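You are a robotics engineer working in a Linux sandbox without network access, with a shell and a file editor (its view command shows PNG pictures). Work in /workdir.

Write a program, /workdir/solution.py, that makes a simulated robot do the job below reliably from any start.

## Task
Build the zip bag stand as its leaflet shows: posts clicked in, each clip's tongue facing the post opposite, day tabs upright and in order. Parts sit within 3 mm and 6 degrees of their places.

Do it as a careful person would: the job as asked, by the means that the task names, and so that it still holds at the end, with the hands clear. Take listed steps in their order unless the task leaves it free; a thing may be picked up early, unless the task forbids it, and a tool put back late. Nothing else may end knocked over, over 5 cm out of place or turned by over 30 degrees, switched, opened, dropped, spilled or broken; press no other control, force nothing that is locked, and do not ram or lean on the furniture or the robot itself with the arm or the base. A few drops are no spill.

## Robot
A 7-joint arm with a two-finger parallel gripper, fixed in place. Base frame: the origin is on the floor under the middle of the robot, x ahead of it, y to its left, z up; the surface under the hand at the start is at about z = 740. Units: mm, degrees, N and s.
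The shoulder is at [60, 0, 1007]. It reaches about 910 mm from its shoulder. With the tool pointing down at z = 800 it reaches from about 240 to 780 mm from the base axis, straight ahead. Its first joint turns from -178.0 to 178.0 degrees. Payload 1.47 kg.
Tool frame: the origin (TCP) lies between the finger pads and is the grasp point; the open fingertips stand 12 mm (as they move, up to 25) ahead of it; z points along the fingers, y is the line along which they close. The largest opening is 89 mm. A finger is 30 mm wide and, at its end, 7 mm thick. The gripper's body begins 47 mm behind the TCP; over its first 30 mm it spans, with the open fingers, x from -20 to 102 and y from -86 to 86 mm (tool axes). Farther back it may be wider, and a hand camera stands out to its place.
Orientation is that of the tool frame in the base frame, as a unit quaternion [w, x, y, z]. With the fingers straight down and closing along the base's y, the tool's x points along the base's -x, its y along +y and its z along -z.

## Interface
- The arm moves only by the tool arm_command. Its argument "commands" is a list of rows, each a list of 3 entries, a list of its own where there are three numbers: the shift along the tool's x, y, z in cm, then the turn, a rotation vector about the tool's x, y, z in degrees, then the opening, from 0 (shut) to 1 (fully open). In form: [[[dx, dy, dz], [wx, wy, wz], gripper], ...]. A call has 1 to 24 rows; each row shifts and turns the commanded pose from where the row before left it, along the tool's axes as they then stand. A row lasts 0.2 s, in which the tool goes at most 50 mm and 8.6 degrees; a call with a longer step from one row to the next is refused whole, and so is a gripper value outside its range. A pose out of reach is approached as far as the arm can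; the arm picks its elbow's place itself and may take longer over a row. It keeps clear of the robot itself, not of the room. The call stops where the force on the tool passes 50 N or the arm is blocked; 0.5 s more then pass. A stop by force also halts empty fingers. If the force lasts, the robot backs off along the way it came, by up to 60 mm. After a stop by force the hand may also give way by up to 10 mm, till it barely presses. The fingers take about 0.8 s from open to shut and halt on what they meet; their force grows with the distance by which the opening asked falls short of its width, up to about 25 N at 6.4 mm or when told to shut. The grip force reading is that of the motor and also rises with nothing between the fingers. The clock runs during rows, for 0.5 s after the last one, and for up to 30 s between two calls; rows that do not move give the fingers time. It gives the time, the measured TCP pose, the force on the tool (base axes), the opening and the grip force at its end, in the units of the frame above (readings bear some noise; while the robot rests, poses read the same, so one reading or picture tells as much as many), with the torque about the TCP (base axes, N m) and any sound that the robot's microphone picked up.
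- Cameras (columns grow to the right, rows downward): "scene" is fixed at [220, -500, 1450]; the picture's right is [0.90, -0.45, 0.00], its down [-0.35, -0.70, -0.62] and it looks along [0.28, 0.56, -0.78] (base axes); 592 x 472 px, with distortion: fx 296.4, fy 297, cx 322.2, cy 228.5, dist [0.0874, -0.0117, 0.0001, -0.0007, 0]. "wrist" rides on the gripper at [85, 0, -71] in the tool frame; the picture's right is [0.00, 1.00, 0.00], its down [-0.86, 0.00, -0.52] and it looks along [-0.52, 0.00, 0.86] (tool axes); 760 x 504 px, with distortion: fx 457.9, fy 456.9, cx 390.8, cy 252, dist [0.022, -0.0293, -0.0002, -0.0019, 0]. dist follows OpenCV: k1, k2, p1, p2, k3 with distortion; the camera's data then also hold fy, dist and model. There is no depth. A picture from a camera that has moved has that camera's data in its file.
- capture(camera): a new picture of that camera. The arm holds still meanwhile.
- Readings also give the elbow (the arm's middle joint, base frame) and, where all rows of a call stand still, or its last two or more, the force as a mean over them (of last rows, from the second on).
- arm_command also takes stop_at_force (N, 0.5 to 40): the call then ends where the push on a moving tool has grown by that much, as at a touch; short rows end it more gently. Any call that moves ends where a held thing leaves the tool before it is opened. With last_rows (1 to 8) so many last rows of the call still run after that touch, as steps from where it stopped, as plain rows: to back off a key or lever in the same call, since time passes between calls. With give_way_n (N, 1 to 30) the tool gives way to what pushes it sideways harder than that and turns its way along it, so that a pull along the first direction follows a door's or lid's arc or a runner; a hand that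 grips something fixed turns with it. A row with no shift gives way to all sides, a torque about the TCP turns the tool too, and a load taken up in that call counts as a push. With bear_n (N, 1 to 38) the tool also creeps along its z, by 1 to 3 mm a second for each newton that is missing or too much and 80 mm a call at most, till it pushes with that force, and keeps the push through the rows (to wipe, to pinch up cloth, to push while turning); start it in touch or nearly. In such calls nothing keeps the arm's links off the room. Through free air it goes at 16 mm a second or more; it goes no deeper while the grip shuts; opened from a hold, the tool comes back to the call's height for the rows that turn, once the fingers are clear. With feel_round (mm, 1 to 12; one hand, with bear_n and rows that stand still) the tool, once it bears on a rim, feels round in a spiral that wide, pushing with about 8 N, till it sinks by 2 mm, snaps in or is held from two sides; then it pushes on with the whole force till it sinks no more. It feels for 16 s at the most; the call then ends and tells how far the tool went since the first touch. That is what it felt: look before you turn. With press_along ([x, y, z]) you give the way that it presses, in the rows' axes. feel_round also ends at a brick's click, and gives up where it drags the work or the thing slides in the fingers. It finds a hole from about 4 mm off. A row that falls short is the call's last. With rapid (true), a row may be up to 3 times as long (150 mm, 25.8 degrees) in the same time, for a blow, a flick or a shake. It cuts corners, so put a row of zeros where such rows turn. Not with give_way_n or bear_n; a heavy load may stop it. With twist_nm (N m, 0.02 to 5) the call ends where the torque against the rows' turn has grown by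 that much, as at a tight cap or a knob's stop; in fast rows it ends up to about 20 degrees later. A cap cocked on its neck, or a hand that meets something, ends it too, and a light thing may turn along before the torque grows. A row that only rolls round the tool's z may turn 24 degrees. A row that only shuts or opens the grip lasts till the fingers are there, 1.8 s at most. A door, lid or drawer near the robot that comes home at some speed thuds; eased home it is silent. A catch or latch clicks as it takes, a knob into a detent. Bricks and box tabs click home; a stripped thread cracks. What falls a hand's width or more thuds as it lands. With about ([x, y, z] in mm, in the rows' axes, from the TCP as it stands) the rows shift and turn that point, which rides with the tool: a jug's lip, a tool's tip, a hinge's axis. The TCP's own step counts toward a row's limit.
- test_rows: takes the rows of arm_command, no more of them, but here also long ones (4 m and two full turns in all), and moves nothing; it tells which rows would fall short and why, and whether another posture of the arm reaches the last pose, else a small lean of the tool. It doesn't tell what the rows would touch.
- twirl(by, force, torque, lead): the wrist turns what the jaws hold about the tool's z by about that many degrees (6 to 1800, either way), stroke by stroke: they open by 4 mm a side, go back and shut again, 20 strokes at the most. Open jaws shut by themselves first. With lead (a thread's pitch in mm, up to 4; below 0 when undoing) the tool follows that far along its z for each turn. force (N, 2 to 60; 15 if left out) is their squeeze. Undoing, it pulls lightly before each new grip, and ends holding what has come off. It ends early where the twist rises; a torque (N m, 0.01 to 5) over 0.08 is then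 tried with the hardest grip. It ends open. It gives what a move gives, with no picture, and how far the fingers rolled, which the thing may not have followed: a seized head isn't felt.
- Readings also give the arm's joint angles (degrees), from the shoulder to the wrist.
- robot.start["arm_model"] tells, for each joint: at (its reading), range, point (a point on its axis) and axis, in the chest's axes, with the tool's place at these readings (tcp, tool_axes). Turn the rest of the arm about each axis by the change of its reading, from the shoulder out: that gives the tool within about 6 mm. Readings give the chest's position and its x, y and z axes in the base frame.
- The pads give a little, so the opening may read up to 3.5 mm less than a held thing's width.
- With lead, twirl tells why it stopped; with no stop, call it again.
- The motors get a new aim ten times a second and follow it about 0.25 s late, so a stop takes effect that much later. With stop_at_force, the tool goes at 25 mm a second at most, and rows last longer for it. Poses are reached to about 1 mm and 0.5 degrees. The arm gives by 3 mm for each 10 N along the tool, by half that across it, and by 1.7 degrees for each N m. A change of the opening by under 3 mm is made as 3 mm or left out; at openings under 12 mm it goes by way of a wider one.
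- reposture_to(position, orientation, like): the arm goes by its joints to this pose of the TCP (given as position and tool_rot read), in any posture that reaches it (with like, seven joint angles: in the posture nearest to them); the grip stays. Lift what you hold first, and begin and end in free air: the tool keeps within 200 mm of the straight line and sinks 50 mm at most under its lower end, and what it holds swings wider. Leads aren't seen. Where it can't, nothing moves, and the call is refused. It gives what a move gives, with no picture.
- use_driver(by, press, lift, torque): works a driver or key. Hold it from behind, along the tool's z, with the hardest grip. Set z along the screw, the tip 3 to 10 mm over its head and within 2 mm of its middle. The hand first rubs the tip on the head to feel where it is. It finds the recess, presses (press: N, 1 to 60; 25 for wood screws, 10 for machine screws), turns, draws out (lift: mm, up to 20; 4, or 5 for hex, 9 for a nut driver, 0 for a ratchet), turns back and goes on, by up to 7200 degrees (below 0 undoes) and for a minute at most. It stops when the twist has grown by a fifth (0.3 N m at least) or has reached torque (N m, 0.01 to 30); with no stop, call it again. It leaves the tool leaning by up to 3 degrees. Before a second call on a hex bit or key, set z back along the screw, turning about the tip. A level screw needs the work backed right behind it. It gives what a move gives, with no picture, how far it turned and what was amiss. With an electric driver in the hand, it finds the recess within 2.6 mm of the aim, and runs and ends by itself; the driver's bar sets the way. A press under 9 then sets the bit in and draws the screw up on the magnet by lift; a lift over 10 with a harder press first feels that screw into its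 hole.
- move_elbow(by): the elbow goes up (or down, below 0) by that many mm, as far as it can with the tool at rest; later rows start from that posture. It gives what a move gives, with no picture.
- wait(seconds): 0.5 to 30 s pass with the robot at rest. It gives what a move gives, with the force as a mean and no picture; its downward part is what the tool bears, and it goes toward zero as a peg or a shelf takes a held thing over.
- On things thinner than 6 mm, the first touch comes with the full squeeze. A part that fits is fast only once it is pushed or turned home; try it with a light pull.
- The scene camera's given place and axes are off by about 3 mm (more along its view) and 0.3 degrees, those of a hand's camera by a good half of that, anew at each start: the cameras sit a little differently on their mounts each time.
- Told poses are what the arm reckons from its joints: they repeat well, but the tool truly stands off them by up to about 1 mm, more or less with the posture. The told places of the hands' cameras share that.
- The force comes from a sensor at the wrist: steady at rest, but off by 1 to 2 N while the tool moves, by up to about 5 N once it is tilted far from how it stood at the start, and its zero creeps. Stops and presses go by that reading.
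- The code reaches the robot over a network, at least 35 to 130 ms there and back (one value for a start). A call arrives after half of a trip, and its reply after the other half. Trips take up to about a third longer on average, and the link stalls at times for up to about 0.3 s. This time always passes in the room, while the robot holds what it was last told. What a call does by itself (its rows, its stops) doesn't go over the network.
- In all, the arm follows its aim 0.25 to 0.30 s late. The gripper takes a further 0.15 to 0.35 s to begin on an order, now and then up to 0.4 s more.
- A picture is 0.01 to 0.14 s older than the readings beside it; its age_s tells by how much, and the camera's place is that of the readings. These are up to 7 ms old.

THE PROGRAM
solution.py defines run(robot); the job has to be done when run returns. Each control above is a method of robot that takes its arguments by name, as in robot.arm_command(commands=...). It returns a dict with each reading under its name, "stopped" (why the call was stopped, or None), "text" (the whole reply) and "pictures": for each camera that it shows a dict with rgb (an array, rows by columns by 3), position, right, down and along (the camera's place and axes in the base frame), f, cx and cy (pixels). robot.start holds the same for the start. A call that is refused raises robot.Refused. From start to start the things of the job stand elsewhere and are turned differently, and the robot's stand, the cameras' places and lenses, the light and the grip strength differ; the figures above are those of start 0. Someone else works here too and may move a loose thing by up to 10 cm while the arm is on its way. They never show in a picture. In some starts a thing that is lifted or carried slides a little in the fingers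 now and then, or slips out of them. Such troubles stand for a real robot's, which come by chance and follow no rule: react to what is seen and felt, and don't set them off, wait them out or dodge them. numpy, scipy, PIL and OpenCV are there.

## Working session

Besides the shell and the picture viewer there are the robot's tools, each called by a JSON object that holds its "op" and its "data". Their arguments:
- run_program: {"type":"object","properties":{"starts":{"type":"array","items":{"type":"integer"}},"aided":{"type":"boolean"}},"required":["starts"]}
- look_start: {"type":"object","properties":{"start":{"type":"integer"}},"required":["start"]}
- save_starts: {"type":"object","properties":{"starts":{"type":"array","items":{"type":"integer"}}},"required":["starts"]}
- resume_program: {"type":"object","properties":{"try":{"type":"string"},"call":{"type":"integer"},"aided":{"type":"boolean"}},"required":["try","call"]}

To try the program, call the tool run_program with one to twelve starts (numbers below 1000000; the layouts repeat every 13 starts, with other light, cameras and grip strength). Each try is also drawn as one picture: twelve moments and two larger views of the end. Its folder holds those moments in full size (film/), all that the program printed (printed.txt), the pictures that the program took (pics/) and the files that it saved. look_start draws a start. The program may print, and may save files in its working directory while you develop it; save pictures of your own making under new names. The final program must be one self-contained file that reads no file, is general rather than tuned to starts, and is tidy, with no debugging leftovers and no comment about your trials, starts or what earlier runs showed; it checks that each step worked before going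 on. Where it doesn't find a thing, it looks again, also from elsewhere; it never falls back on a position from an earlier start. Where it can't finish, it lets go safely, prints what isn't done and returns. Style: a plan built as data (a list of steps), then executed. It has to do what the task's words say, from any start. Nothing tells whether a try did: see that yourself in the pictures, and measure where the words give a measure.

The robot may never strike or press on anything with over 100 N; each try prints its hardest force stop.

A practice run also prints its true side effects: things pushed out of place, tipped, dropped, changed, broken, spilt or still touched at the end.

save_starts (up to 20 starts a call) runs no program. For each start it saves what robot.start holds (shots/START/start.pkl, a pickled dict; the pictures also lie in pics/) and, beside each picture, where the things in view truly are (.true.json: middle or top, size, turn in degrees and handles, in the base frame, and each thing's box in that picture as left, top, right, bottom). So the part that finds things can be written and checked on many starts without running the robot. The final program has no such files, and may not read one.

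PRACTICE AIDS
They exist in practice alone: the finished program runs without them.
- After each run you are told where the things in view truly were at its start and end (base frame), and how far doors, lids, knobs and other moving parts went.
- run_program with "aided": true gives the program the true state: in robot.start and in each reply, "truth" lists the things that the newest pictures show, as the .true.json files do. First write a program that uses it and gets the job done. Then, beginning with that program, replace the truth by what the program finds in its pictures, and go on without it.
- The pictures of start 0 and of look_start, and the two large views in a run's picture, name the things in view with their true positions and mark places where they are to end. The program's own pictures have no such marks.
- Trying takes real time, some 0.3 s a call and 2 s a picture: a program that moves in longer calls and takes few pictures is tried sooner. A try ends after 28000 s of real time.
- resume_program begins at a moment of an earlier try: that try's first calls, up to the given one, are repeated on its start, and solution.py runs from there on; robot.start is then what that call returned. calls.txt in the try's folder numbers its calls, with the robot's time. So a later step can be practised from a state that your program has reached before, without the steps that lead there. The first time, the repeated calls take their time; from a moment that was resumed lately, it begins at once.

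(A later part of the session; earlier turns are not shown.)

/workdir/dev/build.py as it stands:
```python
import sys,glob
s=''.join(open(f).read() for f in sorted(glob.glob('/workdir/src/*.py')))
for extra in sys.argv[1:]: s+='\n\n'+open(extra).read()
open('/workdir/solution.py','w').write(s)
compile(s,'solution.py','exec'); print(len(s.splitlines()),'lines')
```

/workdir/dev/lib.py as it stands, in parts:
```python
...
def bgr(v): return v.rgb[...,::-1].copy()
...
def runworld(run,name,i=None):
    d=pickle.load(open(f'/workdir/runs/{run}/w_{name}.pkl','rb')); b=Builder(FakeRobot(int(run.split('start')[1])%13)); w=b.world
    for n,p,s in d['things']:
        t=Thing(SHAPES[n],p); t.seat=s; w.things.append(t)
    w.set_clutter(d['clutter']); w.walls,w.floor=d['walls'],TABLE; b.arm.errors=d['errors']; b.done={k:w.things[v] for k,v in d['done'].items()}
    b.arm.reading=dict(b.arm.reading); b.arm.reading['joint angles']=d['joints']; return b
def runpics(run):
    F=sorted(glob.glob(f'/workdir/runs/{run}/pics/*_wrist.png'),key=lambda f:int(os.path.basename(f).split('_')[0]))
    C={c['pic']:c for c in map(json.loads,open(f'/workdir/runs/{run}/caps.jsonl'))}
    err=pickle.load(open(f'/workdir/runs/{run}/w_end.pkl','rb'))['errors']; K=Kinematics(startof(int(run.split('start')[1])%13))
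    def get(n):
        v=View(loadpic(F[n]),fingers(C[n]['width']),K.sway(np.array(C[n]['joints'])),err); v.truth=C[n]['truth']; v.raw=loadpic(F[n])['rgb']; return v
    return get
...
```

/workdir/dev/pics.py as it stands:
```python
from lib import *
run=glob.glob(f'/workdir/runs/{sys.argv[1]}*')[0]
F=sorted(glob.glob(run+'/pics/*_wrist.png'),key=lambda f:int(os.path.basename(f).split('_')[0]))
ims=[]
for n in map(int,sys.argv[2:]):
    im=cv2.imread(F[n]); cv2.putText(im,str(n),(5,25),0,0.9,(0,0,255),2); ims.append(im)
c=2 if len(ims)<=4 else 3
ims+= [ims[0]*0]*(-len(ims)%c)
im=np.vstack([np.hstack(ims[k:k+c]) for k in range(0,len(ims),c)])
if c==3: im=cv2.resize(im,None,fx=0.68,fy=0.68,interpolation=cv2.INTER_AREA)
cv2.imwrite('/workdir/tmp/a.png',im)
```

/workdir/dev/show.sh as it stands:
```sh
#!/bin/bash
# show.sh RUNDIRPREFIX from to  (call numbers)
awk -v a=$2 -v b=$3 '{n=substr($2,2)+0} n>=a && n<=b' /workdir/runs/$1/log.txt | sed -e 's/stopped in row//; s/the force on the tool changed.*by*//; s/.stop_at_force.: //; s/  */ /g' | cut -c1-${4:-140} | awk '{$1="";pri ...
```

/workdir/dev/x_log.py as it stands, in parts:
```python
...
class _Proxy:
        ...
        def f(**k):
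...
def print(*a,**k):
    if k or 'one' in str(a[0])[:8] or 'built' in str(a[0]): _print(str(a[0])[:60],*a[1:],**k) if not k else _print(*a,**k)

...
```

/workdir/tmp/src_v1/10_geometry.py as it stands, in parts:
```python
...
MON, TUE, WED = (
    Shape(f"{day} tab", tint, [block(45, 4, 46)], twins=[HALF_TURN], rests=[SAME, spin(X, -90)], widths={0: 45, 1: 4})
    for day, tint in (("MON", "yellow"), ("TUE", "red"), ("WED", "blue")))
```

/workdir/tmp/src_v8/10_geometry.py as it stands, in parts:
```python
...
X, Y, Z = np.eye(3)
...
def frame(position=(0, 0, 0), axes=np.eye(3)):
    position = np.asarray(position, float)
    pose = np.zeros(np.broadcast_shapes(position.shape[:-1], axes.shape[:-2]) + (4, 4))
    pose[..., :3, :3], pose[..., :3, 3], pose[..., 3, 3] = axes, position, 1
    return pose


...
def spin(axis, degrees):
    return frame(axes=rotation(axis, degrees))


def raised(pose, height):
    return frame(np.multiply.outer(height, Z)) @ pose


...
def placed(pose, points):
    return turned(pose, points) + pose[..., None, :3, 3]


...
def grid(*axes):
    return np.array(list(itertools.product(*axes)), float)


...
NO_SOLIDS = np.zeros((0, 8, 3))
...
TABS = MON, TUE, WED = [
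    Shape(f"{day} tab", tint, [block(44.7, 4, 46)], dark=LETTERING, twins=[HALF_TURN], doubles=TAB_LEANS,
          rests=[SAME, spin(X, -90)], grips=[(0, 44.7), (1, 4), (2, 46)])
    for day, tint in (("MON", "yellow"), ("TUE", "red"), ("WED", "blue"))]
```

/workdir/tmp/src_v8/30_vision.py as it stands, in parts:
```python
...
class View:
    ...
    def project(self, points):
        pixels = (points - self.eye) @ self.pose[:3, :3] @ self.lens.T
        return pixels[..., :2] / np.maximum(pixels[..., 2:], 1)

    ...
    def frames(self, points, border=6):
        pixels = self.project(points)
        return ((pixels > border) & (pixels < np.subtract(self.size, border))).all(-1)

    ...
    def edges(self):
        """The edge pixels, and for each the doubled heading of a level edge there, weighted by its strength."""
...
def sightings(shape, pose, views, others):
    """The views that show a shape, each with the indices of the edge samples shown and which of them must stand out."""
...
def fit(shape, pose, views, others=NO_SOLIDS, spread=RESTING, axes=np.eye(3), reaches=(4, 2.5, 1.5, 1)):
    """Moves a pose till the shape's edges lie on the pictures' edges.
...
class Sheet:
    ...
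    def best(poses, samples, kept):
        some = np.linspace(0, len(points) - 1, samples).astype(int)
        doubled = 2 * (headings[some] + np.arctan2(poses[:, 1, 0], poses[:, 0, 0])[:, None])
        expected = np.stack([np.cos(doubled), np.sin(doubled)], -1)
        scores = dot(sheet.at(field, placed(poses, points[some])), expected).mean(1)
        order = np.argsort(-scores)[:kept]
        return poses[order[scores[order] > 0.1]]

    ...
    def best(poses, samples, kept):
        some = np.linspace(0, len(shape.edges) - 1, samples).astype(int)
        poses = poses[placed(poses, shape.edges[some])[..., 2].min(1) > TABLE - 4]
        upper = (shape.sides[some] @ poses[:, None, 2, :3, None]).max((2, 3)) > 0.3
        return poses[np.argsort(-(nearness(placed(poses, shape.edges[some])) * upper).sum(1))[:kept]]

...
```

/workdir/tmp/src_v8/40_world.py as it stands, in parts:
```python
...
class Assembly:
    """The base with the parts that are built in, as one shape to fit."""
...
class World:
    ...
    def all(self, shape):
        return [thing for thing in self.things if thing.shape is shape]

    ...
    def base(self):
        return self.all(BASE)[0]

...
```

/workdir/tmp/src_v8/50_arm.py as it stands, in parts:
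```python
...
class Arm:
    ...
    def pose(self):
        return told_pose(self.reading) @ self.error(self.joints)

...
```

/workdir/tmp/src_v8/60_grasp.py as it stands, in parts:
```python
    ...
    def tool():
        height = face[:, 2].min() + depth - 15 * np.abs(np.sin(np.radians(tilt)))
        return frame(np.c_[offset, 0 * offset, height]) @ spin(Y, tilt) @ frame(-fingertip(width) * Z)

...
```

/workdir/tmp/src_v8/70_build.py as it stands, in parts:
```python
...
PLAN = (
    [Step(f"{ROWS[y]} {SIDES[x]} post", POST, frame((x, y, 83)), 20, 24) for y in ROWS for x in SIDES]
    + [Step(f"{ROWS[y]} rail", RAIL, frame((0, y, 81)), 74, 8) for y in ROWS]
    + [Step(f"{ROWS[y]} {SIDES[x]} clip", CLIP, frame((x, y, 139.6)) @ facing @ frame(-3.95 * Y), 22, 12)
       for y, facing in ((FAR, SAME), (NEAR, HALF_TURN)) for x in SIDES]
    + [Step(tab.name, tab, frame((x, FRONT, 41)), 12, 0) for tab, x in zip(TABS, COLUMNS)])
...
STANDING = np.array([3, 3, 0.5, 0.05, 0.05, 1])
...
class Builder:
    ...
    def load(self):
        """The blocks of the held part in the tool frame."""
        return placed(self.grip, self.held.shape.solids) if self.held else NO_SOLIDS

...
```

```bash
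cd /workdir; dev/show.sh 029_start119 628 641 150; echo; dev/show.sh 029_start122 645 658 150; echo; dev/show.sh 029_start124 723 736 150; echo;  dev/show.sh 029_start125 623 636 150; cat dev/x_kick.py | head -60
```

```text
 c630 glide -> short [ 0.4 0.2 -0.1] F[ 0.8 -1.4 -1.6] w44.8 {5}
 c631 glide -> short [-0.1 -0.1 -0.2] F[ 1.3 -1.1 -1.8] w44.8 {4}
 c632 measure_grip -> pic 123 sup 0.85 d[0.03, 0.27, -0.41] r[0.0, -0.0, -0.0]
 c632 locate_base -> sup 0.82 d[-0.18, 0.23, -0.25] r[0.0, -0.0, 0.0]
 c633 glide -> short [ 0.3 1.1 -0.4] F[ 1.1 -1.3 -1.3] w44.8 {4}
 c634 glide -> short [-0.6 1.3 0.1] F[ 1.2 -1.2 -1.6] w44.8 {5}
 c635 ease -> F[ 0.1 0.1 -0.3] -> F[ 0. -0.1 -0.1] d[0.0, 0.0, 0.4] r[0.0, 0.0, -0.0]
 c636 glide -> short [-0.8 1.5 -1.2] F[ 1.1 -1.1 -1.1] w44.8 {2} STOP 7:
 c636 release
 c637 grip -> 48.6: 48.8 F[ 0.8 -1. -1.1]
 c638 grip -> 54.7: 54.8 F[ 1. -1.1 -1. ]
 c639 glide -> short [-0.4 0.7 0.8] F[ 0.9 -1.1 -1.8] w54.8 {8}
 c641 glide -> short [ 0.5 0.4 -0.2] F[ 1. -1.2 -1.4] w54.8 {8}
 c641 sighted -> WED tab True sup 0.88 d[1.5, 0.3, 0.35] r[-0.0, 1.0, 0.1]
 c641 inspect

 c646 glide -> short [0.7 0.5 0.3] F[-0.4 0.2 0.6] w44.9 {5}
 c647 glide -> short [ 1. 0.7 -0.4] F[-0.5 0.1 0.8] w44.9 {4}
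 c648 measure_grip -> pic 163 sup 0.89 d[-0.22, -0.0, 0.12] r[0.0, -0.0, 0.0]
 c648 locate_base -> sup 0.79 d[-0.95, 0.54, 0.27] r[-0.0, -0.0, -0.0]
 c649 glide -> short [-1.3 -0.5 -0. ] F[-0.2 0. 0.6] w44.9 {4}
 c650 glide -> short [-2.7 0.3 0. ] F[ 3.3 -0.6 1. ] w44.9 {5}
 c652 ease -> F[ 3.5 -0.6 0.4] -> F[0.5 0.3 0.1] d[1.79, -0.02, 0.39] r[-0.0, 0.0, 0.0]
 c653 glide -> short [-1.3 0.4 -0.8] F[-0.4 0.1 1. ] w44.9 {2} STOP 8:
 c653 release
 c654 grip -> 48.7: 48.8 F[-0.6 0.1 0.8]
 c655 grip -> 54.7: 55.2 F[-0.3 0. 0.9]
 c656 glide -> short [-1. 0.9 0.5] F[-0.1 0.2 0.4] w54.9 {8}
 c658 glide -> short [ 0. -0.8 0. ] F[-0.1 0.1 0.6] w54.9 {8}
 c658 sighted -> MON tab True sup 0.86 d[1.46, -0.61, -0.13] r[-0.1, 0.5, 0.0]
 c658 do ======== TUE tab cpu 359 rss 692
 c658 choose -> direct at [769. 21. 769.] cost 2.8 tilt 29/30 open 59/45
 c658 pick

 c724 glide -> short [ 0.3 0.8 -0. ] F[0.6 0.1 0.6] w44.9 {5}
 c725 glide -> short [0.4 0.1 0.3] F[0.1 0.4 0.3] w44.9 {4}
 c726 measure_grip -> pic 177 sup 0.81 d[-0.06, 0.06, 0.08] r[0.0, -0.0, -0.0]
 c726 locate_base -> sup 0.83 d[0.67, -0.17, 0.28] r[-0.0, -0.0, 0.2]
 c727 glide -> short [-0.8 0.4 -0.9] F[0.6 0.5 0.4] w44.9 {4}
 c728 glide -> short [-1.1 0.7 -1.8] F[2.2 0.5 1.1] w44.9 {5}
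 c730 ease -> F[1.6 0. 0.7] -> F[-0.4 -0.6 0.3] d[1.23, -0.0, 0.4] r[-0.0, -0.0, -0.0]
 c731 glide -> short [-0.5 0.9 -1.1] F[0.6 0.1 1.2] w44.9 {2}
 c731 release
 c732 grip -> 48.7: 49.0 F[0.4 0.1 0.8]
 c733 grip -> 54.7: 54.7 F[0.5 0.1 0.9]
 c734 glide -> short [-0.2 0.5 -0.1] F[0.6 0. 0.7] w54.7 {8}
 c736 glide -> short [-0.5 0.5 0.4] F[0.6 0.3 0.4] w54.7 {8}
 c736 sighted -> MON tab True sup 0.88 d[1.0, -0.07, 0.71] r[-0.1, 1.1, 0.1]
 c736 do ======== TUE tab cpu 242 rss 485
 c736 choose -> direct at [772. 196. 770.] cost 3.2 tilt 30/30 open 59/45
 c736 pick

 c625 glide -> short [-0.1 0.6 0. ] F[-0.1 -0.6 -0.5] w44.8 {5}
 c626 glide -> short [ 0.1 1.5 -0.7] F[-0.5 -0.7 -0.6] w44.8 {4}
 c627 measure_grip -> pic 143 sup 0.89 d[-0.03, 0.08, -0.02] r[0.0, 0.0, -0.0]
 c627 locate_base -> sup 0.87 d[-0.21, 0.33, 0.29] r[-0.0, -0.0, -0.1]
 c628 glide -> short [ 0.6 -0.8 -0.2] F[-0.3 -0.7 -0.6] w44.8 {4}
 c629 glide -> short [ 0.2 -0.7 0.3] F[-0.2 -0.6 -0.4] w44.8 {5}
 c630 ease -> F[0.1 0.1 0.2] -> F[0.1 0.1 0.1] d[0.0, 0.0, 0.4] r[-0.0, -0.0, -0.0]
 c631 glide -> short [-0. -0.7 -0.8] F[-0.4 -0.3 -0.3] w44.8 {2} STOP 7:
 c631 release
 c632 grip -> 48.6: 48.6 F[-0.4 -0.5 -0.6]
 c633 grip -> 54.7: 54.7 F[-0.3 -0.5 -0.5]
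 c634 glide -> short [ 0.3 -0.9 0.1] F[-0.6 -0.6 -0.8] w54.7 {8}
 c636 glide -> short [-0.1 -1. 0.6] F[-0.3 -0.6 -0.5] w54.7 {8}
 c636 sighted -> TUE tab True sup 0.91 d[2.15, -0.88, 0.67] r[0.0, 1.1, -0.1]
 c636 do ======== WED tab cpu 274 rss 431
 c636 choose -> direct at [705. 88. 769.] cost 2.6 tilt 31/30 open 59/45
 c636 pick
def run(robot):
    rng=np.random.default_rng(1); st=dict(aim=told_pose(robot.start),r=robot.start,o=0.0)
    def rows(target,opening,n=2,still=1,**k):
        a=st['aim']; way=target[:3,3]-a[:3,3]; turn=Rotation.from_matrix(a[:3,:3].T@target[:3,:3]).as_rotvec(degrees=True)
        R=[[(way@a[:3,:3]@rotation(turn,np.linalg.norm(turn)*j/n)/n/10).tolist(),(turn/n).tolist(),opening/WIDEST] for j in range(n)]+[[[0,0,0],[0,0,0],opening/WIDEST]]*still
        st['r']=robot.arm_command(commands=R,**k); st['aim']=target
    def opens(ws): st['r']=robot.arm_command(commands=[[[0,0,0],[0,0,0],w/WIDEST] for w in ws])
    def look():
        o=robot.capture(camera='wrist'); x=[x for x in o['truth'] if 'yellow day' in x['name']][0]; return x['centre'],x['tilt']
    P=raised(st['aim'],-3); foot=frame((525,66,758)); res={}
    rows(P,0); opens([55]); c,t=look()
    def here(): return told_pose(st['r'])[0,3]
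    for trial in range(72):
        method='FGH'[trial%3]
        pads=frame(P[:3,3]+18*P[:3,2]); G=frame((rng.uniform(-3,1),0,rng.uniform(-3,2)))@pads@spin(Y,rng.uniform(-6,0))@inverse(pads)@P
        lean=t*np.sign(c[0]-525.2) if t>1 else 0
        rows(foot@spin(Y,lean)@inverse(foot)@G,58); opens([0])
        rows(raised(G,2),0,3); walls=[]; Fs=[]; start=st['aim']
        for side in (1,-1):
            rows(frame((side*4,0,0))@start,0,12 if side<0 else 8,0,stop_at_force=1.5)
            if st['r']['stopped']: st['aim']=frame((here()-st['aim'][0,3],0,0))@st['aim']
            walls.append(here()); Fs.append(st['r']['wrist_force'][0])
        for _ in range(2): rows(frame((np.mean(walls)-here(),0,0))@st['aim'],0,1)
        if method in 'FH': rows(raised(st['aim'],-2.3),0)
        off=here()-np.mean(walls); c0,t0=look()
        opens([54.7] if method!='H' else [48.5]); 
        if method=='H': opens([55])
        c,t=look(); res.setdefault(method,[]).append((t0,t))
        if t>1 or trial<8: print(trial,method,'play %.1f off %.1f'%(walls[0]-walls[1],off),Fs,c0,t0,'->',c,t)
        if abs(c[2]-781)>3 or abs(c[0]-525)>6: break
    for m,v in res.items(): print('RES',m,' '.join('%d>%d'%p for p in v))
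```

```bash
cd /workdir/dev; cat > t61.py <<'E'
from lib import *
import re
def course(run,tab,first,last):
    get=runpics(run); b=runworld(run,'end'); w=b.world; step=[s for s in PLAN if s.shape is tab][0]
    parts=[t for t in w.built if t.shape not in TABS]; A=Assembly(parts); out=[]
    for n in range(first,last+1):
        try: v=get(n)
        except Exception: break
        seat=w.base.pose@step.seat
        if not v.frames(seat[:3,3],25): continue
        m=fit(A,w.base.pose,[v],NO_SOLIDS,STANDING,reaches=(4,3,2,1.2,0.8,0.6)); seat=m.pose@step.seat; others=placed(m.pose,A.solids)
        res=[]
        for lean in (-7.5,-3.7,0,3.7,7.5):
            g=seat@frame(-17*Z)@spin(X,lean)@frame(17*Z)
            k=fit(tab,g,[v],others,np.array([1,1,0.5,1,1,1.]),reaches=(1.5,1,0.8,0.6)); top=placed(k.pose,23*Z[None])[0]-placed(seat,23*Z[None])[0]
            res.append((k.support,top[0],np.degrees(np.arcsin(k.pose[0,2]))))
        s,t,r=max(res)
        if s>0.5: out.append('%d:%.1f/%.0f(%.2f)'%(n,t,r,s))
    print(run,tab.name,' '.join(out),flush=True)
if __name__=='__main__':
  course('029_start119',WED,124,140)
  course('029_start122',MON,164,190)
  course('029_start124',MON,178,196)
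  course('029_start124',MON,226,250)
  course('029_start125',TUE,144,162)
E
python3 t61.py
```

```text
029_start119 WED tab 124:0.1/-0(0.86) 125:4.2/7(0.88) 126:3.7/4(0.90) 128:4.4/7(0.88) 129:4.4/7(0.90) 130:0.1/-0(0.89) 133:-0.5/-0(0.91) 134:0.1/-0(0.88) 135:0.3/-0(0.88) 137:0.2/-0(0.90) 138:0.2/-0(0.90)
029_start122 MON tab 164:4.8/7(0.84) 173:5.1/7(0.90) 174:5.2/7(0.82) 175:4.8/7(0.58) 176:5.0/7(0.90) 177:5.0/7(0.88) 178:4.5/7(0.91) 181:-2.3/-4(0.84) 182:-0.1/0(0.90) 183:-0.3/-0(0.94) 184:-0.2/-0(0.89) 185:-0.1/-0(0.55) 186:-0.1/0(0.78) 187:-0.1/-0(0.92) 188:0.1/-0(0.90) 189:-0.1/0(0.90) 190:0.1/-0(0.90)
029_start124 MON tab 178:2.6/4(0.91) 188:4.9/7(0.90) 189:4.8/7(0.84) 191:2.9/4(0.58) 192:4.6/7(0.69) 193:4.5/7(0.88) 194:4.8/7(0.88) 195:0.5/0(0.91)
029_start124 MON tab 236:0.1/0(0.84) 237:2.9/4(0.90) 238:2.8/4(0.84) 240:2.5/4(0.77) 241:2.5/4(0.73) 242:2.7/4(0.88) 243:3.6/7(0.88)
029_start125 TUE tab 144:5.1/7(0.91) 149:5.5/7(0.85) 150:5.6/7(0.83) 151:5.7/8(0.76) 152:5.6/7(0.68) 153:5.3/8(0.84) 154:2.6/4(0.85) 155:5.1/7(0.88) 158:-4.2/-7(0.91) 159:-2.2/-4(0.88) 160:-2.1/-3(0.83) 161:-1.4/-1(0.85) 162:-2.0/-4(0.77)
```

```bash
cd /workdir/dev; python3 - <<'E'
import glob,json
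from collections import Counter
for f in sorted(glob.glob('/workdir/shots/*/pics/*scene*.true.json')+glob.glob('/workdir/shots/*/*scene*.true.json')):
    d=json.load(open(f)); d=d if isinstance(d,list) else d.get('things',d)
    print(f.split('/')[3],[(x.get('tilt')) for x in d if 'day tab' in x['name'] and 'holder' not in x['name']],end='; ')
E
echo; cat tabs.py; cat x_tab.py
```

```text
0 [0, 0, 0]; 1 [0, 0, 0]; 10 [0, 0, 0]; 11 [0, 0, 0]; 12 [0, 0, 0]; 2 [0, 0, 0]; 3 [0, 0, 0]; 4 [0, 0, 0]; 5 [0, 0, 0]; 6 [0, 0, 0]; 7 [0, 0, 0]; 8 [0, 0, 0]; 84 [0, 0, 0]; 9 [0, 0, 0]; 
import sys,glob,json,re
for run in sorted(glob.glob(f'/workdir/runs/{sys.argv[1]}*'),key=lambda r:int(r.split('start')[1])):
    C=[json.loads(l) for l in open(run+'/caps.jsonl')]
    print(run.split('/')[-1])
    for col in ('yellow','red','blue'):
        out=[];last=None
        for c in C:
            for x in c['truth'] or []:
                if x['name'].startswith(col+' day') and x['centre'][0]<560 and abs(x['centre'][2]-781)<3:
                    k=(x['tilt'],x['centre'][0])
                    if k!=last: out.append(f"{c['pic']}:t{x['tilt']}/x{x['centre'][0]:.0f}")
                    last=k; e=c['pic']
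        print('  ',col,' '.join(out),'..',e if out else '')
def _peek(tag):
    b=_S['b']; t=_S.get('tab')
    if t is None: return
    o=b.arm.robot.capture(camera='wrist')
    x=[x for x in o.get('truth') or [] if t.tint+' day' in x['name']]
    log('PEEK',tag,_S['pic'],x and (x[0]['centre'],x[0]['tilt']),'F',b.arm.force,'tcp',b.arm.pose[:3,3].round(1))
def _after(cls,name,when=lambda *a,**k:True):
    f=getattr(cls,name)
    def g(self,*a,**k):
        r=f(self,*a,**k)
        if when(self,*a,**k): _peek(name+str(k.get('stop_at_force','')))
        return r
    setattr(cls,name,g)
_lu=Builder.line_up
def _lu2(b,step):
    _S['tab']=None; r=_lu(b,step); _S['tab']=step.shape if step.shape in TABS else None; _peek('lined'); return r
Builder.line_up=_lu2
_after(Arm,'glide',lambda a,*r,**k:k.get('stop_at_force') in (5,1.5)); _after(Arm,'feel_round'); _after(Builder,'ease')
_gr=Arm.grip
def _gr2(a,w):
    _gr(a,w); _peek('opened'); _S['tab']=None
Arm.grip=_gr2
```

```bash
cd /workdir; dev/show.sh 029_start124 832 895 150 | grep -v "glide\|grip ->"; dev/show.sh 029_start129 870 956 150 | grep -v "glide\|grip ->"; cd dev; python3 pics.py 029_start129 244 246 248 250
```

```text
 c832 locate_base -> sup 0.74 d[-1.11, -1.24, 0.21] r[0.0, -0.0, -0.2]
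 c832 sighted -> back left post True sup 0.74 d[-0.25, 0.19, -0.04] r[-0.1, 0.0, 0.5]
 c832 sighted -> back middle post True sup 0.71 d[-0.21, 0.23, 0.14] r[-0.1, 0.0, -0.1]
 c832 sighted -> back right post True sup 0.73 d[-0.11, 0.1, 0.27] r[-0.1, 0.0, -0.0]
 c832 sighted -> front left post True sup 0.80 d[-0.37, 0.14, 0.26] r[-0.2, 0.0, 0.5]
 c832 sighted -> front middle post True sup 0.80 d[-0.32, 0.17, 0.33] r[-0.2, 0.1, -0.1]
 c832 sighted -> front right post True sup 0.79 d[-0.21, 0.15, 0.57] r[-0.0, 0.2, -0.6]
 c832 sighted -> back rail True sup 0.76 d[0.42, -0.31, 0.21] r[-0.1, -0.3, 0.0]
 c832 sighted -> front rail True sup 0.81 d[0.28, -0.35, 0.05] r[-0.1, -0.9, 0.0]
 c832 sighted -> back left clip True sup 0.80 d[-0.32, -0.15, -0.07] r[0.1, -1.2, -0.2]
 c832 sighted -> back middle clip True sup 0.80 d[0.09, -0.25, 0.01] r[0.7, -0.7, -0.4]
 c832 sighted -> back right clip True sup 0.84 d[-0.43, 0.48, 0.08] r[0.2, -2.3, 1.3]
 c832 sighted -> front left clip True sup 0.79 d[-0.29, 0.69, -0.07] r[0.2, 1.2, 0.3]
 c832 sighted -> front middle clip True sup 0.74 d[-0.24, -0.29, 0.2] r[0.4, 2.2, 0.1]
 c832 sighted -> front right clip True sup 0.85 d[-0.14, -0.16, 0.22] r[0.4, 1.5, 0.0]
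 c832 sighted -> MON tab False sup 0.82 d[1.81, -0.47, 0.16] r[-0.2, 6.8, 0.0]
 c832 sighted -> TUE tab True sup 0.87 d[0.76, -0.04, 0.21] r[0.0, 2.4, 0.5]
 c832 sighted -> WED tab True sup 0.93 d[-0.29, 0.89, 0.32] r[0.2, -0.2, 0.6]
 c832 !! inspect SETBACK not in its seat: MON tab
 c832 recover
 c834 do ======== MON tab cpu 250 rss 485
 c834 choose -> direct at [525. 65. 781.] cost 3.0 tilt 23/30 open 59/45
 c834 pick
 c838 recognise -> pic 195 MON tab sup 0.88 d[-0.05, 0.85, 0.07] r[0.0, 0.0, 0.0]
 c842 lift
 c844 seat
 c844 line_up
 c849 !! locate_base SETBACK the base is not where it was seen
 c849 recover
 c851 rescan [[425.0, -215.0], [755.0, 115.0]]
 c874 rescan -> {}
 c874 do ======== MON tab cpu 264 rss 485
 c874 seat
 c874 line_up
 c881 !! locate_base SETBACK the base is not where it was seen
 c881 recover
 c883 lay_down
 c889 release
 c894 recognise -> pic 208 MON tab sup 0.00 d[0.0, 0.0, 0.0] r[0.0, 0.0, 0.0]
 c894 !! lay_down SETBACK the MON tab is not seen where it was laid
 c894 recover
 c871 refused reposture_to [ 36. 5. 1. 123. 145. -32. 64.] it found no way there; nothing moved
 c875 refused reposture_to [ 26. -24. -16. 149. 48. 3. -43.] it found no way there; nothing moved
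 c876 refused reposture_to [ 38. -14. -23. 140. 101. -12. -2.] it found no way there; nothing moved
 c878 refused reposture_to [ 38. -14. -23. 140. 101. -12. -2.] it found no way there; nothing moved
 c881 refused reposture_to [ 26. -24. -16. 149. 48. 3. -43.] it found no way there; nothing moved
 c882 refused reposture_to [ 32. -19. -19. 145. 75. -4. -22.] it found no way there; nothing moved
 c889 locate_base -> sup 0.78 d[-0.39, 0.01, 0.54] r[-0.0, 0.0, -0.0]
 c892 ease -> F[0. 0.1 0.4] -> F[-0.1 0.1 0.4] d[0.0, 0.0, 0.4] r[-0.0, 0.0, -0.0]
 c893 release
 c898 sighted -> MON tab False sup 0.00 d[0.0, 0.0, 0.0] r[0.0, 0.0, 0.0]
 c898 inspect
 c915 locate_base -> sup 0.71 d[0.01, -0.49, -0.1] r[-0.0, -0.0, 0.1]
 c915 sighted -> MON tab False sup 0.00 d[0.0, 0.0, 0.0] r[0.0, 0.0, 0.0]
 c915 !! inspect SETBACK not in its seat: MON tab
 c915 recover
 c917 rescan [[361.0, -100.0], [691.0, 230.0]]
 c953 find_stray -> pic 267 at [526. 65. 781.] 12 views doubted MON tab | MON tab [525.5 64.2 781.5] t0 y-90 lacking []
 c953 rescan -> {}
 c953 do ======== MON tab cpu 308 rss 370
 c953 do ======== TUE tab cpu 308 rss 370
 c953 choose -> direct at [822. 199. 769.] cost 3.1 tilt 31/30 open 59/45
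 c953 pick
```

View /workdir/tmp/a.png

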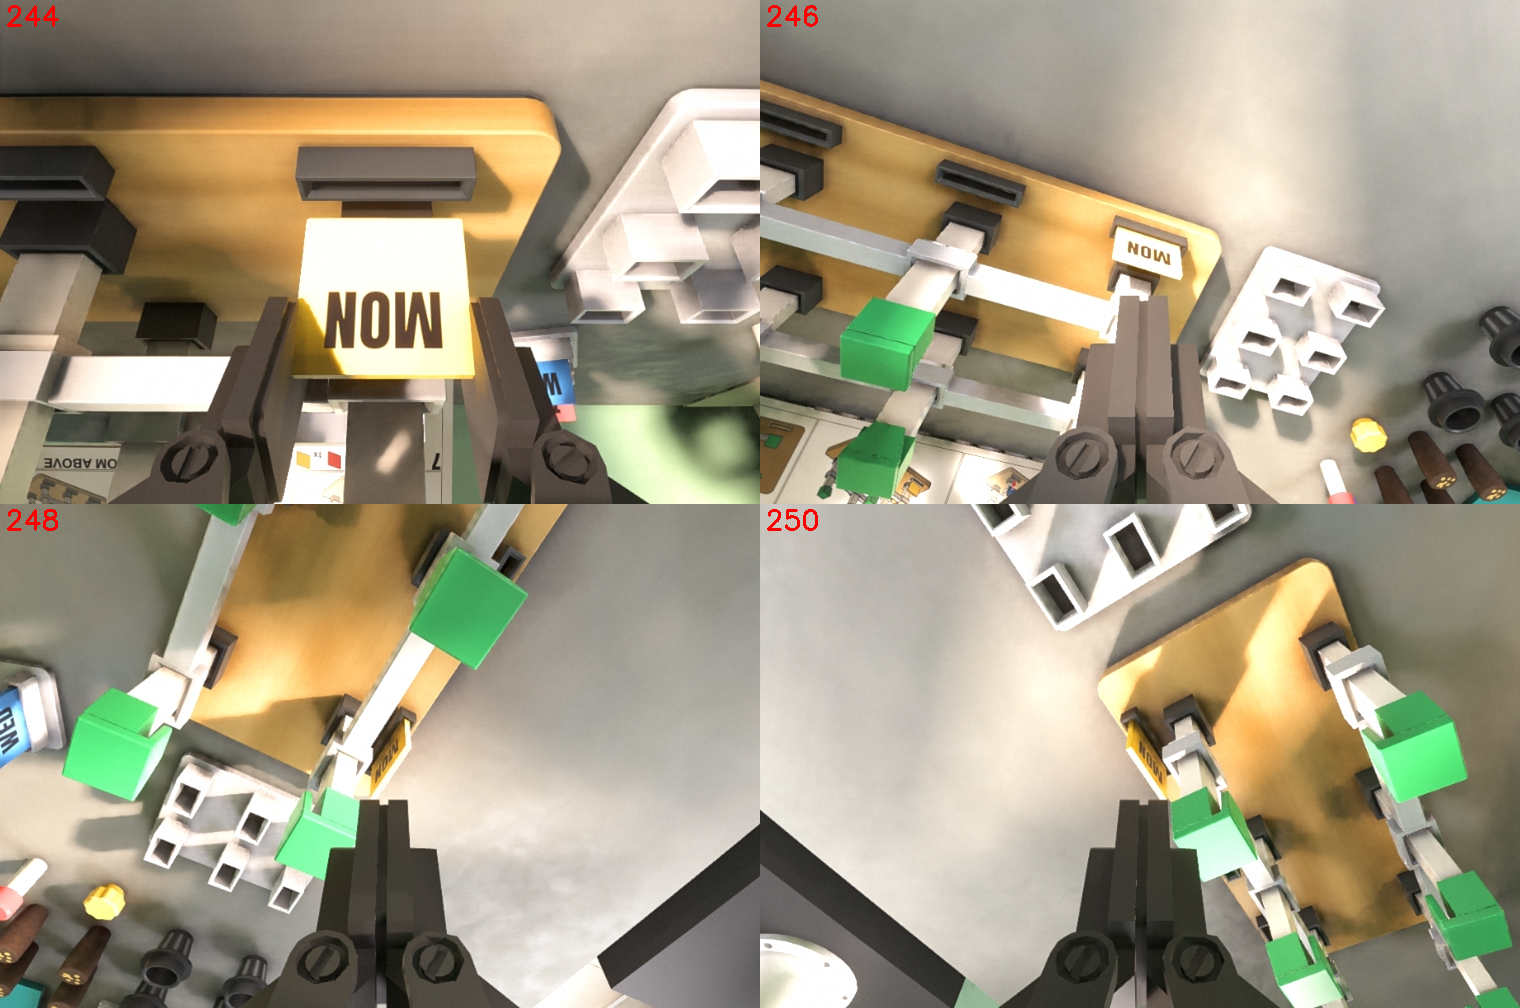

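```bash
cd /workdir; grep -hn "measure_grip\|recognise" runs/029_start124/log.txt | awk '{n=substr($2,2)+0} n>=838 && n<=894' | cut -c1-150; grep -h -B1 "not seen where it was laid" runs/029_start12[259]/log.txt | grep recognise | cut -c1-120;  grep -h -B14 "not seen where it was laid" runs/029_start12[259]/log.txt | grep "choose\|measure" | cut -c1-140; cd dev; python3 pics.py 029_start124 195 196 197 206 207 208
```

```text
670:1640.9 c838       recognise -> pic 195 MON tab sup 0.88 d[-0.05, 0.85, 0.07] r[0.0, 0.0, 0.0]
676:1654.9 c844       measure_grip -> pic 196 sup 0.81 d[-0.46, 0.31, 0.93] r[0.0, 0.0, -0.0]
682:1667.6 c849         measure_grip -> pic 197 sup 0.77 d[-0.35, 0.01, 0.41] r[0.0, 0.0, -0.0]
694:1733.6 c881         measure_grip -> pic 207 sup 0.39 d[-0.68, -0.08, 0.6] r[-0.0, 0.0, 0.0]
707:1766.1 c894       recognise -> pic 208 MON tab sup 0.00 d[0.0, 0.0, 0.0] r[0.0, 0.0, 0.0]
 268.8 c166       recognise -> pic 53 post sup 0.47 d[-4.51, -0.1, -0.26] r[-0.0, 0.0, -0.0]
 408.4 c211       recognise -> pic 68 post sup 0.00 d[0.0, 0.0, 0.0] r[0.0, 0.0, 0.0]
 225.5 c130       recognise -> pic 48 post sup 0.00 d[0.0, 0.0, 0.0] r[0.0, 0.0, 0.0]
 872.8 c438       recognise -> pic 140 post sup 0.44 d[0.19, 0.58, -0.29] r[0.1, -0.0, 0.2]
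1123.1 c564       recognise -> pic 172 post sup 0.46 d[0.01, 0.09, -0.35] r[0.2, -0.0, -0.2]
 202.5 c120       measure_grip -> pic 47 sup 0.81 d[0.36, 0.38, 0.16] r[-0.1, -0.4, 0.1]
 844.9 c428       measure_grip -> pic 139 sup 0.79 d[-0.68, 0.52, 1.36] r[-0.0, -0.4, 0.2]
1099.1 c554       measure_grip -> pic 171 sup 0.83 d[-0.45, 0.59, 1.52] r[0.0, -0.4, 0.2]
```

View /workdir/tmp/a.png

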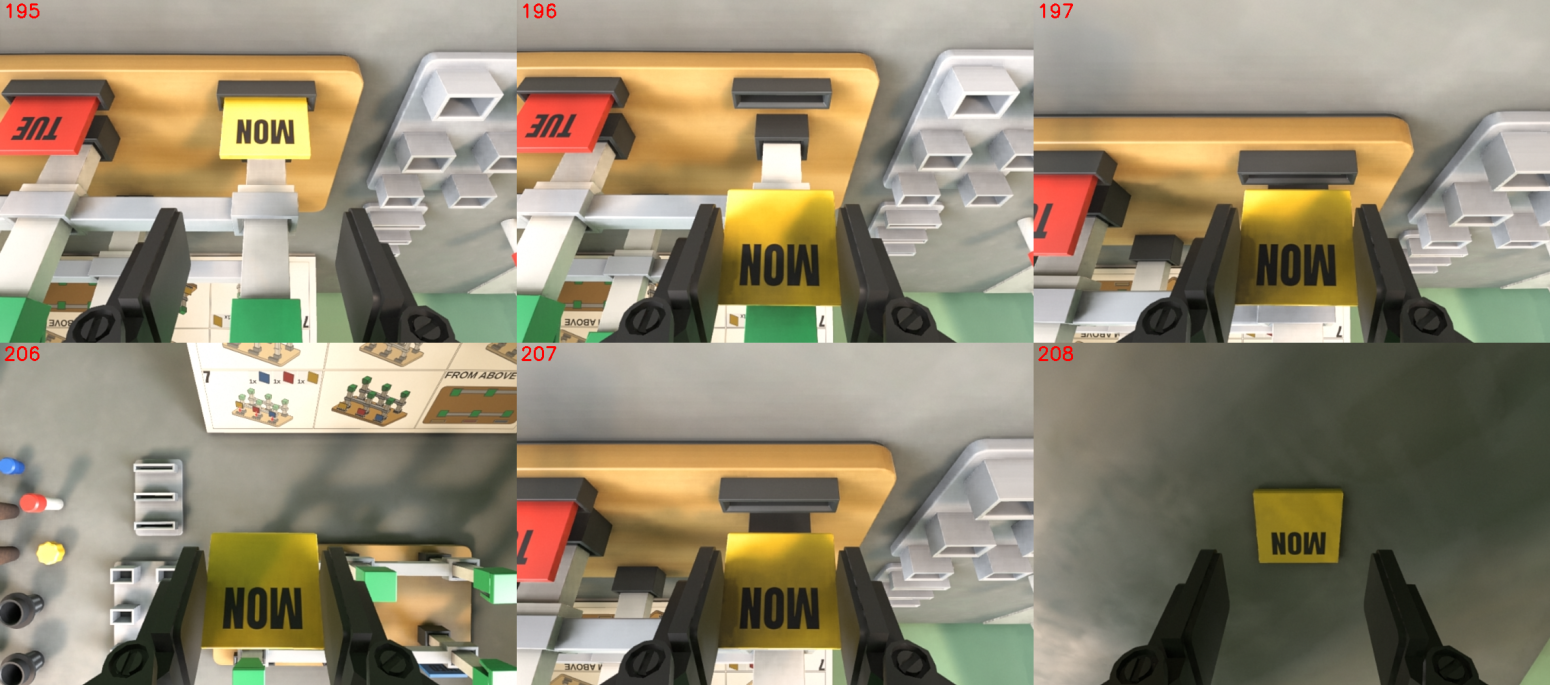

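```bash
cd /workdir/dev; cat > t62.py <<'E'
from lib import *
run='029_start124'; get=runpics(run); b=runworld(run,'end'); w=b.world
parts=[t for t in w.built if t.shape is not MON]; ims=[]
for n in (177,197,207):
    v=get(n); A=Assembly(parts if n>180 else [t for t in parts if t.shape not in TABS])
    held=placed(raised(w.all(MON)[0].pose,22),MON.solids)
    for nm,AA in (('all',A),('notabs',Assembly([t for t in parts if t.shape not in TABS])),('base',Assembly([]))):
        m=fit(AA,w.base.pose,[v],np.vstack([held,placed(w.base.pose,A.solids)]),STANDING,reaches=(4,3,2,1.2,0.8,0.6)); print(n,nm,m.support,m.pose[:3,3]-w.base.place)
        if nm=='all': M=m
    im=bgr(v)
    for _,shown,outline in sightings(A,M.pose,[v],held):
        for u,k in zip(v.project(placed(M.pose,A.edges[shown])),outline): cv2.circle(im,tuple(np.int32(u+0.5)),1,(0,0,255) if k else (255,0,255),-1)
    ims.append(im)
cv2.imwrite('../tmp/a.png',np.hstack(ims[:2]))
E
python3 t62.py; dev=1; grep -h "locate_base ->" ../runs/029*/log.txt | awk '{print $6}' | sort | head -30 | tr '\n' ' '
```

```text
177 all 0.7950222534800923 [0.82 0.37 0.31]
177 notabs 0.7950222534800923 [0.82 0.37 0.31]
177 base 0.758054273167537 [0.88 0.36 0.01]
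197 all 0.2580034679764165 [1.79 0.66 0.32]
197 notabs 0.16992862278564738 [-2.66 -1.03  0.27]
197 base 0.31042312345015466 [2.69 2.94 0.06]
207 all 0.3486723709816036 [-2.43 -1.15 -0.27]
207 notabs 0.39636614323021435 [-2.75 -0.91  0.41]
207 base 0.49827106799514165 [-2.51 -1.24 -0.11]
0.61 0.64 0.64 0.64 0.65 0.65 0.67 0.67 0.67 0.68 0.68 0.68 0.69 0.69 0.69 0.69 0.69 0.70 0.70 0.70 0.71 0.71 0.71 0.71 0.71 0.72 0.72 0.72 0.72 0.72 
```

View /workdir/tmp/a.png

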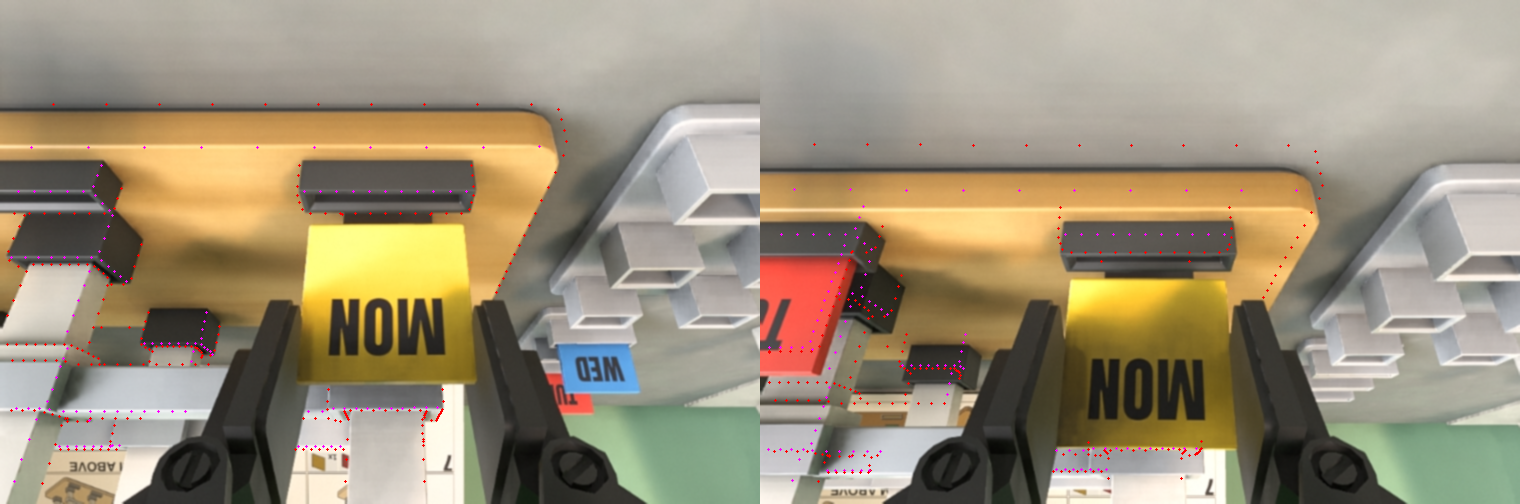

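```bash
cd /workdir; dev/show.sh 029_start124 834 852 170;  dev/show.sh 029_start124 874 882 170; sed -n '845,851p' runs/029_start124/calls.txt | cut -c1-200; for f in $(ls runs/029_start124/pics/*_wrist.json | sort -V | sed -n '178p;197p;198p;208p'); do python3 -c "
import json,sys; d=json.load(open('$f')); print(d.get('age_s'),d['position'],d['along'])"; done
```

```text
 c834 glide -> short [-0.5 0.9 -0.9] F[ 0.9 -0.1 0.3] w0.0 {12}
 c834 do ======== MON tab cpu 250 rss 485
 c834 choose -> direct at [525. 65. 781.] cost 3.0 tilt 23/30 open 59/45
 c834 pick
 c835 grip -> 58.7: 58.8 F[ 1. -0.2 0.3]
 c837 glide -> short [0.3 0.4 0.2] F[0.8 0.1 0.6] w58.8 {5}
 c838 recognise -> pic 195 MON tab sup 0.88 d[-0.05, 0.85, 0.07] r[0.0, 0.0, 0.0]
 c840 glide -> short [-1.3 0.4 -0.4] F[0.7 0. 0.3] w58.8 {4}
 c841 glide -> short [-1.3 0.3 -0.5] F[0.6 0. 0.4] w58.8 {4}
 c842 grip -> 0.0: 44.9 F[ 0.7 -0.1 0.3]
 c842 lift
 c843 glide -> short [-1.2 0.6 -0.4] F[ 0.7 -0.1 0.4] w44.9 {7}
 c844 measure_grip -> pic 196 sup 0.81 d[-0.46, 0.31, 0.93] r[0.0, 0.0, -0.0]
 c844 seat
 c844 line_up
 c845 glide -> short [-1.2 -0.2 -0.9] F[0.6 0.1 0.2] w44.9 {8}
 c847 glide -> short [ 0.2 -0.4 -0.2] F[0.8 0.2 0.7] w44.9 {5}
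 c848 glide -> short [1.6 0.2 1.4] F[-0.1 -0.2 -2.4] w44.9 {4}
 c849 measure_grip -> pic 197 sup 0.77 d[-0.35, 0.01, 0.41] r[0.0, 0.0, -0.0]
 c849 !! locate_base SETBACK the base is not where it was seen
 c849 recover
 c851 glide -> short [0.9 1.7 3.3] F[0.6 0.1 0.2] w44.9 {12}
 c851 rescan [[425.0, -215.0], [755.0, 115.0]]
 c852 glide -> short [0.9 1.1 2.3] F[0.6 0.3 0.3] w44.9 {8}
 c874 rescan -> {}
 c874 do ======== MON tab cpu 264 rss 485
 c874 seat
 c874 line_up
 c879 glide -> short [-0.2 0.1 -0.1] F[0.5 0.1 0.4] w44.9 {5}
 c880 glide -> short [-0.7 -0.8 -1.9] F[0.4 0.8 1.3] w44.9 {4}
 c881 measure_grip -> pic 207 sup 0.39 d[-0.68, -0.08, 0.6] r[-0.0, 0.0, 0.0]
 c881 !! locate_base SETBACK the base is not where it was seen
 c881 recover
845 1680.4 s reposture_to
846 1682.7 s reposture_to
847 1682.8 s capture
848 1689.4 s reposture_to
849 1691.3 s reposture_to
850 1693.4 s reposture_to
851 1695.5 s reposture_to
0.119 [406.0, 66.2, 853.0] [0.8746, -0.0049, -0.4848]
0.107 [407.1, 66.5, 900.9] [0.8107, -0.0104, -0.5854]
0.093 [399.9, 67.6, 842.2] [0.8774, -0.0052, -0.4798]
0.107 [398.5, 66.1, 838.3] [0.8731, -0.0137, -0.4873]
```

```bash
cd /workdir/dev; cat > t62.py <<'E'
from lib import *
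run='029_start124'; get=runpics(run); b=runworld(run,'end'); w=b.world
C={c['pic']:c for c in map(json.loads,open(f'/workdir/runs/{run}/caps.jsonl'))}
parts=[t for t in w.built if t.shape not in TABS]; A=Assembly(parts); print(w.base.place,b.arm.errors)
for n in (177,182,186,194,195,196,197,198,207,235):
    v=get(n); held=placed(raised(w.all(MON)[0].pose,22),MON.solids); best=[]
    for d in grid((-6,-3,0,3,6),[0],(-6,-3,0,3,6)):
        m=fit(A,frame(d)@w.base.pose,[v],held,np.array([5,5,5,0.3,0.3,1]),reaches=(4,3,2,1.2,0.8,0.6)); best.append((m.support,tuple((m.pose[:3,3]-w.base.place).round(1))))
    print(n,np.round(C[n]['joints']),v.tool[:3,3],np.round(max(best)[0],2),np.array(max(best)[1]))
E
python3 t62.py; grep -n "locate_base ->" ../runs/029_start124/log.txt | tail -8 | cut -c1-120
```

```text
[590.47 -50.11 739.96] [ 0.   -0.01  0.02 -0.02 -0.02 -0.02 -0.    1.49 -0.19  0.42 -0.1  -0.01 -0.09]
177 [  40.    5.  -41.  148.  -62.   -4. -116.] [515.23  65.77 834.1 ] 0.86 [0.6 0.5 0.4]
182 [-102.   58.   88.  146. -101.   42. -122.] [508.18 -48.9  831.05] 0.77 [-0.1  0.3  0.2]
186 [ -51.   19.   19.  123. -142.  -17.  -69.] [ 506.41 -163.96  827.09] 0.63 [-0.2  0.8  0.2]
194 [  44.  -12.  -41.  109.   -7.   81. -155.] [ 490.64  -11.93 1067.41] 0.77 [ 0.1 -0.4  0. ]
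195 [  32.   -4.  -25.  148.  -21.   14. -154.] [512.42  65.15 868.87] 0.73 [0.5 0.3 0.5]
196 [  30.   -4.  -23.  148.  -20.   14. -154.] [513.34  65.55 869.22] 0.61 [-0.5  0.3  0.7]
197 [ 32.   8. -35. 144. -86.  -5. -93.] [509.21  66.95 823.91] 0.68 [4.4 2.1 6.9]
198 [-81. -48.  39. 139.  55.  67. -64.] [ 439.67 -145.51 1064.61] 0.79 [ 0.  0. -0.]
207 [ 34.   8. -36. 143. -89.  -5. -90.] [507.63  64.76 819.06] 0.71 [-2.  -1.8 -4.3]
235 [ 30.   8. -12. 161.  22. -27. 176.] [492.8   67.56 820.05] 0.78 [-0.4  0.5  0.1]
511:1348.3 c669         locate_base -> sup 0.72 d[-0.22, -0.05, -0.38] r[-0.0, 0.0, 0.0]
540:1403.6 c701         locate_base -> sup 0.73 d[0.28, 0.18, 0.11] r[0.0, 0.0, -0.0]
566:1455.9 c726         locate_base -> sup 0.83 d[0.67, -0.17, 0.28] r[-0.0, -0.0, 0.2]
596:1517.9 c762         locate_base -> sup 0.80 d[-0.84, -0.2, 0.03] r[-0.0, 0.0, -0.2]
626:1584.1 c800         locate_base -> sup 0.74 d[1.08, 0.58, -0.16] r[0.0, 0.0, 0.3]
630:1587.3 c803         locate_base -> sup 0.73 d[-0.06, 0.35, -0.24] r[0.0, 0.0, -0.2]
644:1628.0 c832     locate_base -> sup 0.74 d[-1.11, -1.24, 0.21] r[0.0, -0.0, -0.2]
748:1929.8 c1002    locate_base -> sup 0.74 d[0.01, 0.25, -0.04] r[0.0, 0.0, -0.1]
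```

```bash
cd /workdir; awk '$2>1655 && $2<1672' runs/029_start124/calls.txt; cat > dev/x_osc.py <<'E'
def run(robot):
    np.set_printoptions(suppress=True,precision=1,linewidth=200)
    s=robot.start; print(list(s.keys())); print(s['time_s'],s['position'],s['joint angles'])
    for k in range(4):
        o=robot.capture(camera='wrist'); 
        if k==0: print(list(o.keys()),o['text'])
        print('cap',o.get('time_s'),o.get('position'),o.get('joint angles'),o['pictures']['wrist']['position'])
    for k in range(6):
        o=robot.wait(seconds=0.5); print('wait',o.get('time_s'),o.get('position'),o.get('joint angles'),o['wrist_force'])
E
python3 dev/build.py dev/x_osc.py
```

```text
836 1655.1 s capture
837 1659.6 s arm_command
838 1660.9 s reposture_to
839 1663.6 s arm_command
840 1667.6 s arm_command
841 1667.7 s capture
842 1668.9 s arm_command
2141 lines
```

{"op": "resume_program", "data": {"try": "029_start124", "call": 840}}

```text
start 124: the program ran to its end; ended at 1674 s after 10 calls; force stops 0; side effects: bs tab yellow is still touched; bs tab yellow does not stay where it was left; picture: runs/030_start124/film.png
truly, at the start (base frame, mm): grey rail middle [715.0, -77.0, 747.0], turned -89.0 degrees; grey rail middle [770.0, -38.0, 747.0], turned -92.0 degrees; green bag clip middle [366.0, -98.0, 753.0], turned 116.0 degrees; green bag clip middle [439.0, -132.0, 753.0], turned 65.0 degrees; green bag clip middle [606.0, -326.0, 753.0], turned 52.0 degrees; green bag clip middle [456.0, -364.0, 753.0], turned -18.0 degrees; green bag clip middle [674.0, -367.0, 753.0], turned 68.0 degrees; green bag clip middle [730.0, -254.0, 753.0], turned -5.0 degrees; yellow day tab middle [735.0, 195.0, 769.0], turned -90.0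 degrees; red day tab middle [773.0, 195.0, 769.0], turned -90.0 degrees; blue day tab middle [697.0, 195.0, 769.0], turned -90.0 degrees; white post middle [412.0, 226.0, 749.0], turned -3.0 degrees; white post middle [400.0, 67.0, 749.0], turned -99.0 degrees; white post middle [719.0, 285.0, 749.0], turned -95.0 degrees; white post middle [565.0, 292.0, 749.0], turned -110.0 degrees; white post middle [703.0, 117.0, 805.0], turned 63.0 degrees
truly, at the end (base frame, mm): grey rail middle [652.0, -51.0, 821.0], turned -90.0 degrees; grey rail middle [556.0, -51.0, 821.0], turned -90.0 degrees; green bag clip middle [558.0, -165.0, 880.0], turned 90.0 degrees; green bag clip middle [646.0, -165.0, 880.0], turned -89.0 degrees; green bag clip middle [648.0, -51.0, 880.0], turned -90.0 degrees; green bag clip middle [648.0, 64.0, 880.0], turned -90.0 degrees; green bag clip middle [559.0, -51.0, 880.0], turned 90.0 degrees; green bag clip middle [560.0, 65.0, 880.0], turned 90.0 degrees; yellow day tab middle [522.0, 66.0, 807.0], turned -91.0 degrees; red day tab middle [525.0, -50.0, 781.0], turned -90.0 degrees; white post middle [651.0, -51.0, 823.0], turned -90.0 degrees; white post middle [556.0, 65.0, 823.0], turned 90.0 degrees; white post middle [555.0, -50.0, 823.0], turned -90.0 degrees; white post middle [650.0, -166.0, 823.0], turned 90.0 degrees; white post middle [652.0, 64.0, 823.0], turned 90.0 degrees; bamboo stand base middle [591.0, -50.0, 759.0], turned -90.0 degrees
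['stopped', 'text', 'time_s', 'position', 'tool_rot', 'wrist_force', 'moment', 'width', 'gripper_force', 'joint angles', 'elbow', "joints allow a turn about the tool's z of", 'chest position', 'chest axes', 'pictures', 'arm_model']
1666.9 [508.6, 65.3, 821.9] [32.1, 7.6, -34.4, 143.9, -86.7, -4.5, -92.7]
['stopped', 'text', 'taken', 'pictures'] taken
cap None None None [398.1  65.4 838. ]
cap None None None [400.5  66.6 841.8]
cap None None None [397.3  65.8 837.5]
cap None None None [400.9  66.3 841.7]
wait 1668.7 [508.2, 65.6, 821.3] [32.1, 7.7, -34.4, 143.9, -86.7, -4.5, -92.7] [0.2, -0.2, -0.5]
wait 1669.8 [508.9, 64.2, 819.6] [31.9, 7.9, -34.2, 144.1, -84.9, -4.5, -94.3] [1.6, -1.0, 0.0]
wait 1670.9 [509.7, 65.8, 823.3] [32.1, 7.5, -34.4, 143.8, -86.7, -4.5, -92.7] [1.9, 1.2, 3.4]
wait 1672.0 [507.2, 64.2, 817.7] [31.9, 8.0, -34.2, 144.2, -85.1, -4.5, -94.2] [-1.2, 0.0, -1.3]
wait 1673.2 [510.7, 65.7, 823.8] [32.1, 7.5, -34.4, 143.8, -86.1, -4.5, -93.2] [2.6, 0.7, 2.6]
wait 1674.3 [506.6, 64.6, 818.6] [32.0, 7.9, -34.3, 144.1, -86.1, -4.6, -93.2] [-1.1, -0.8, -1.7]
```

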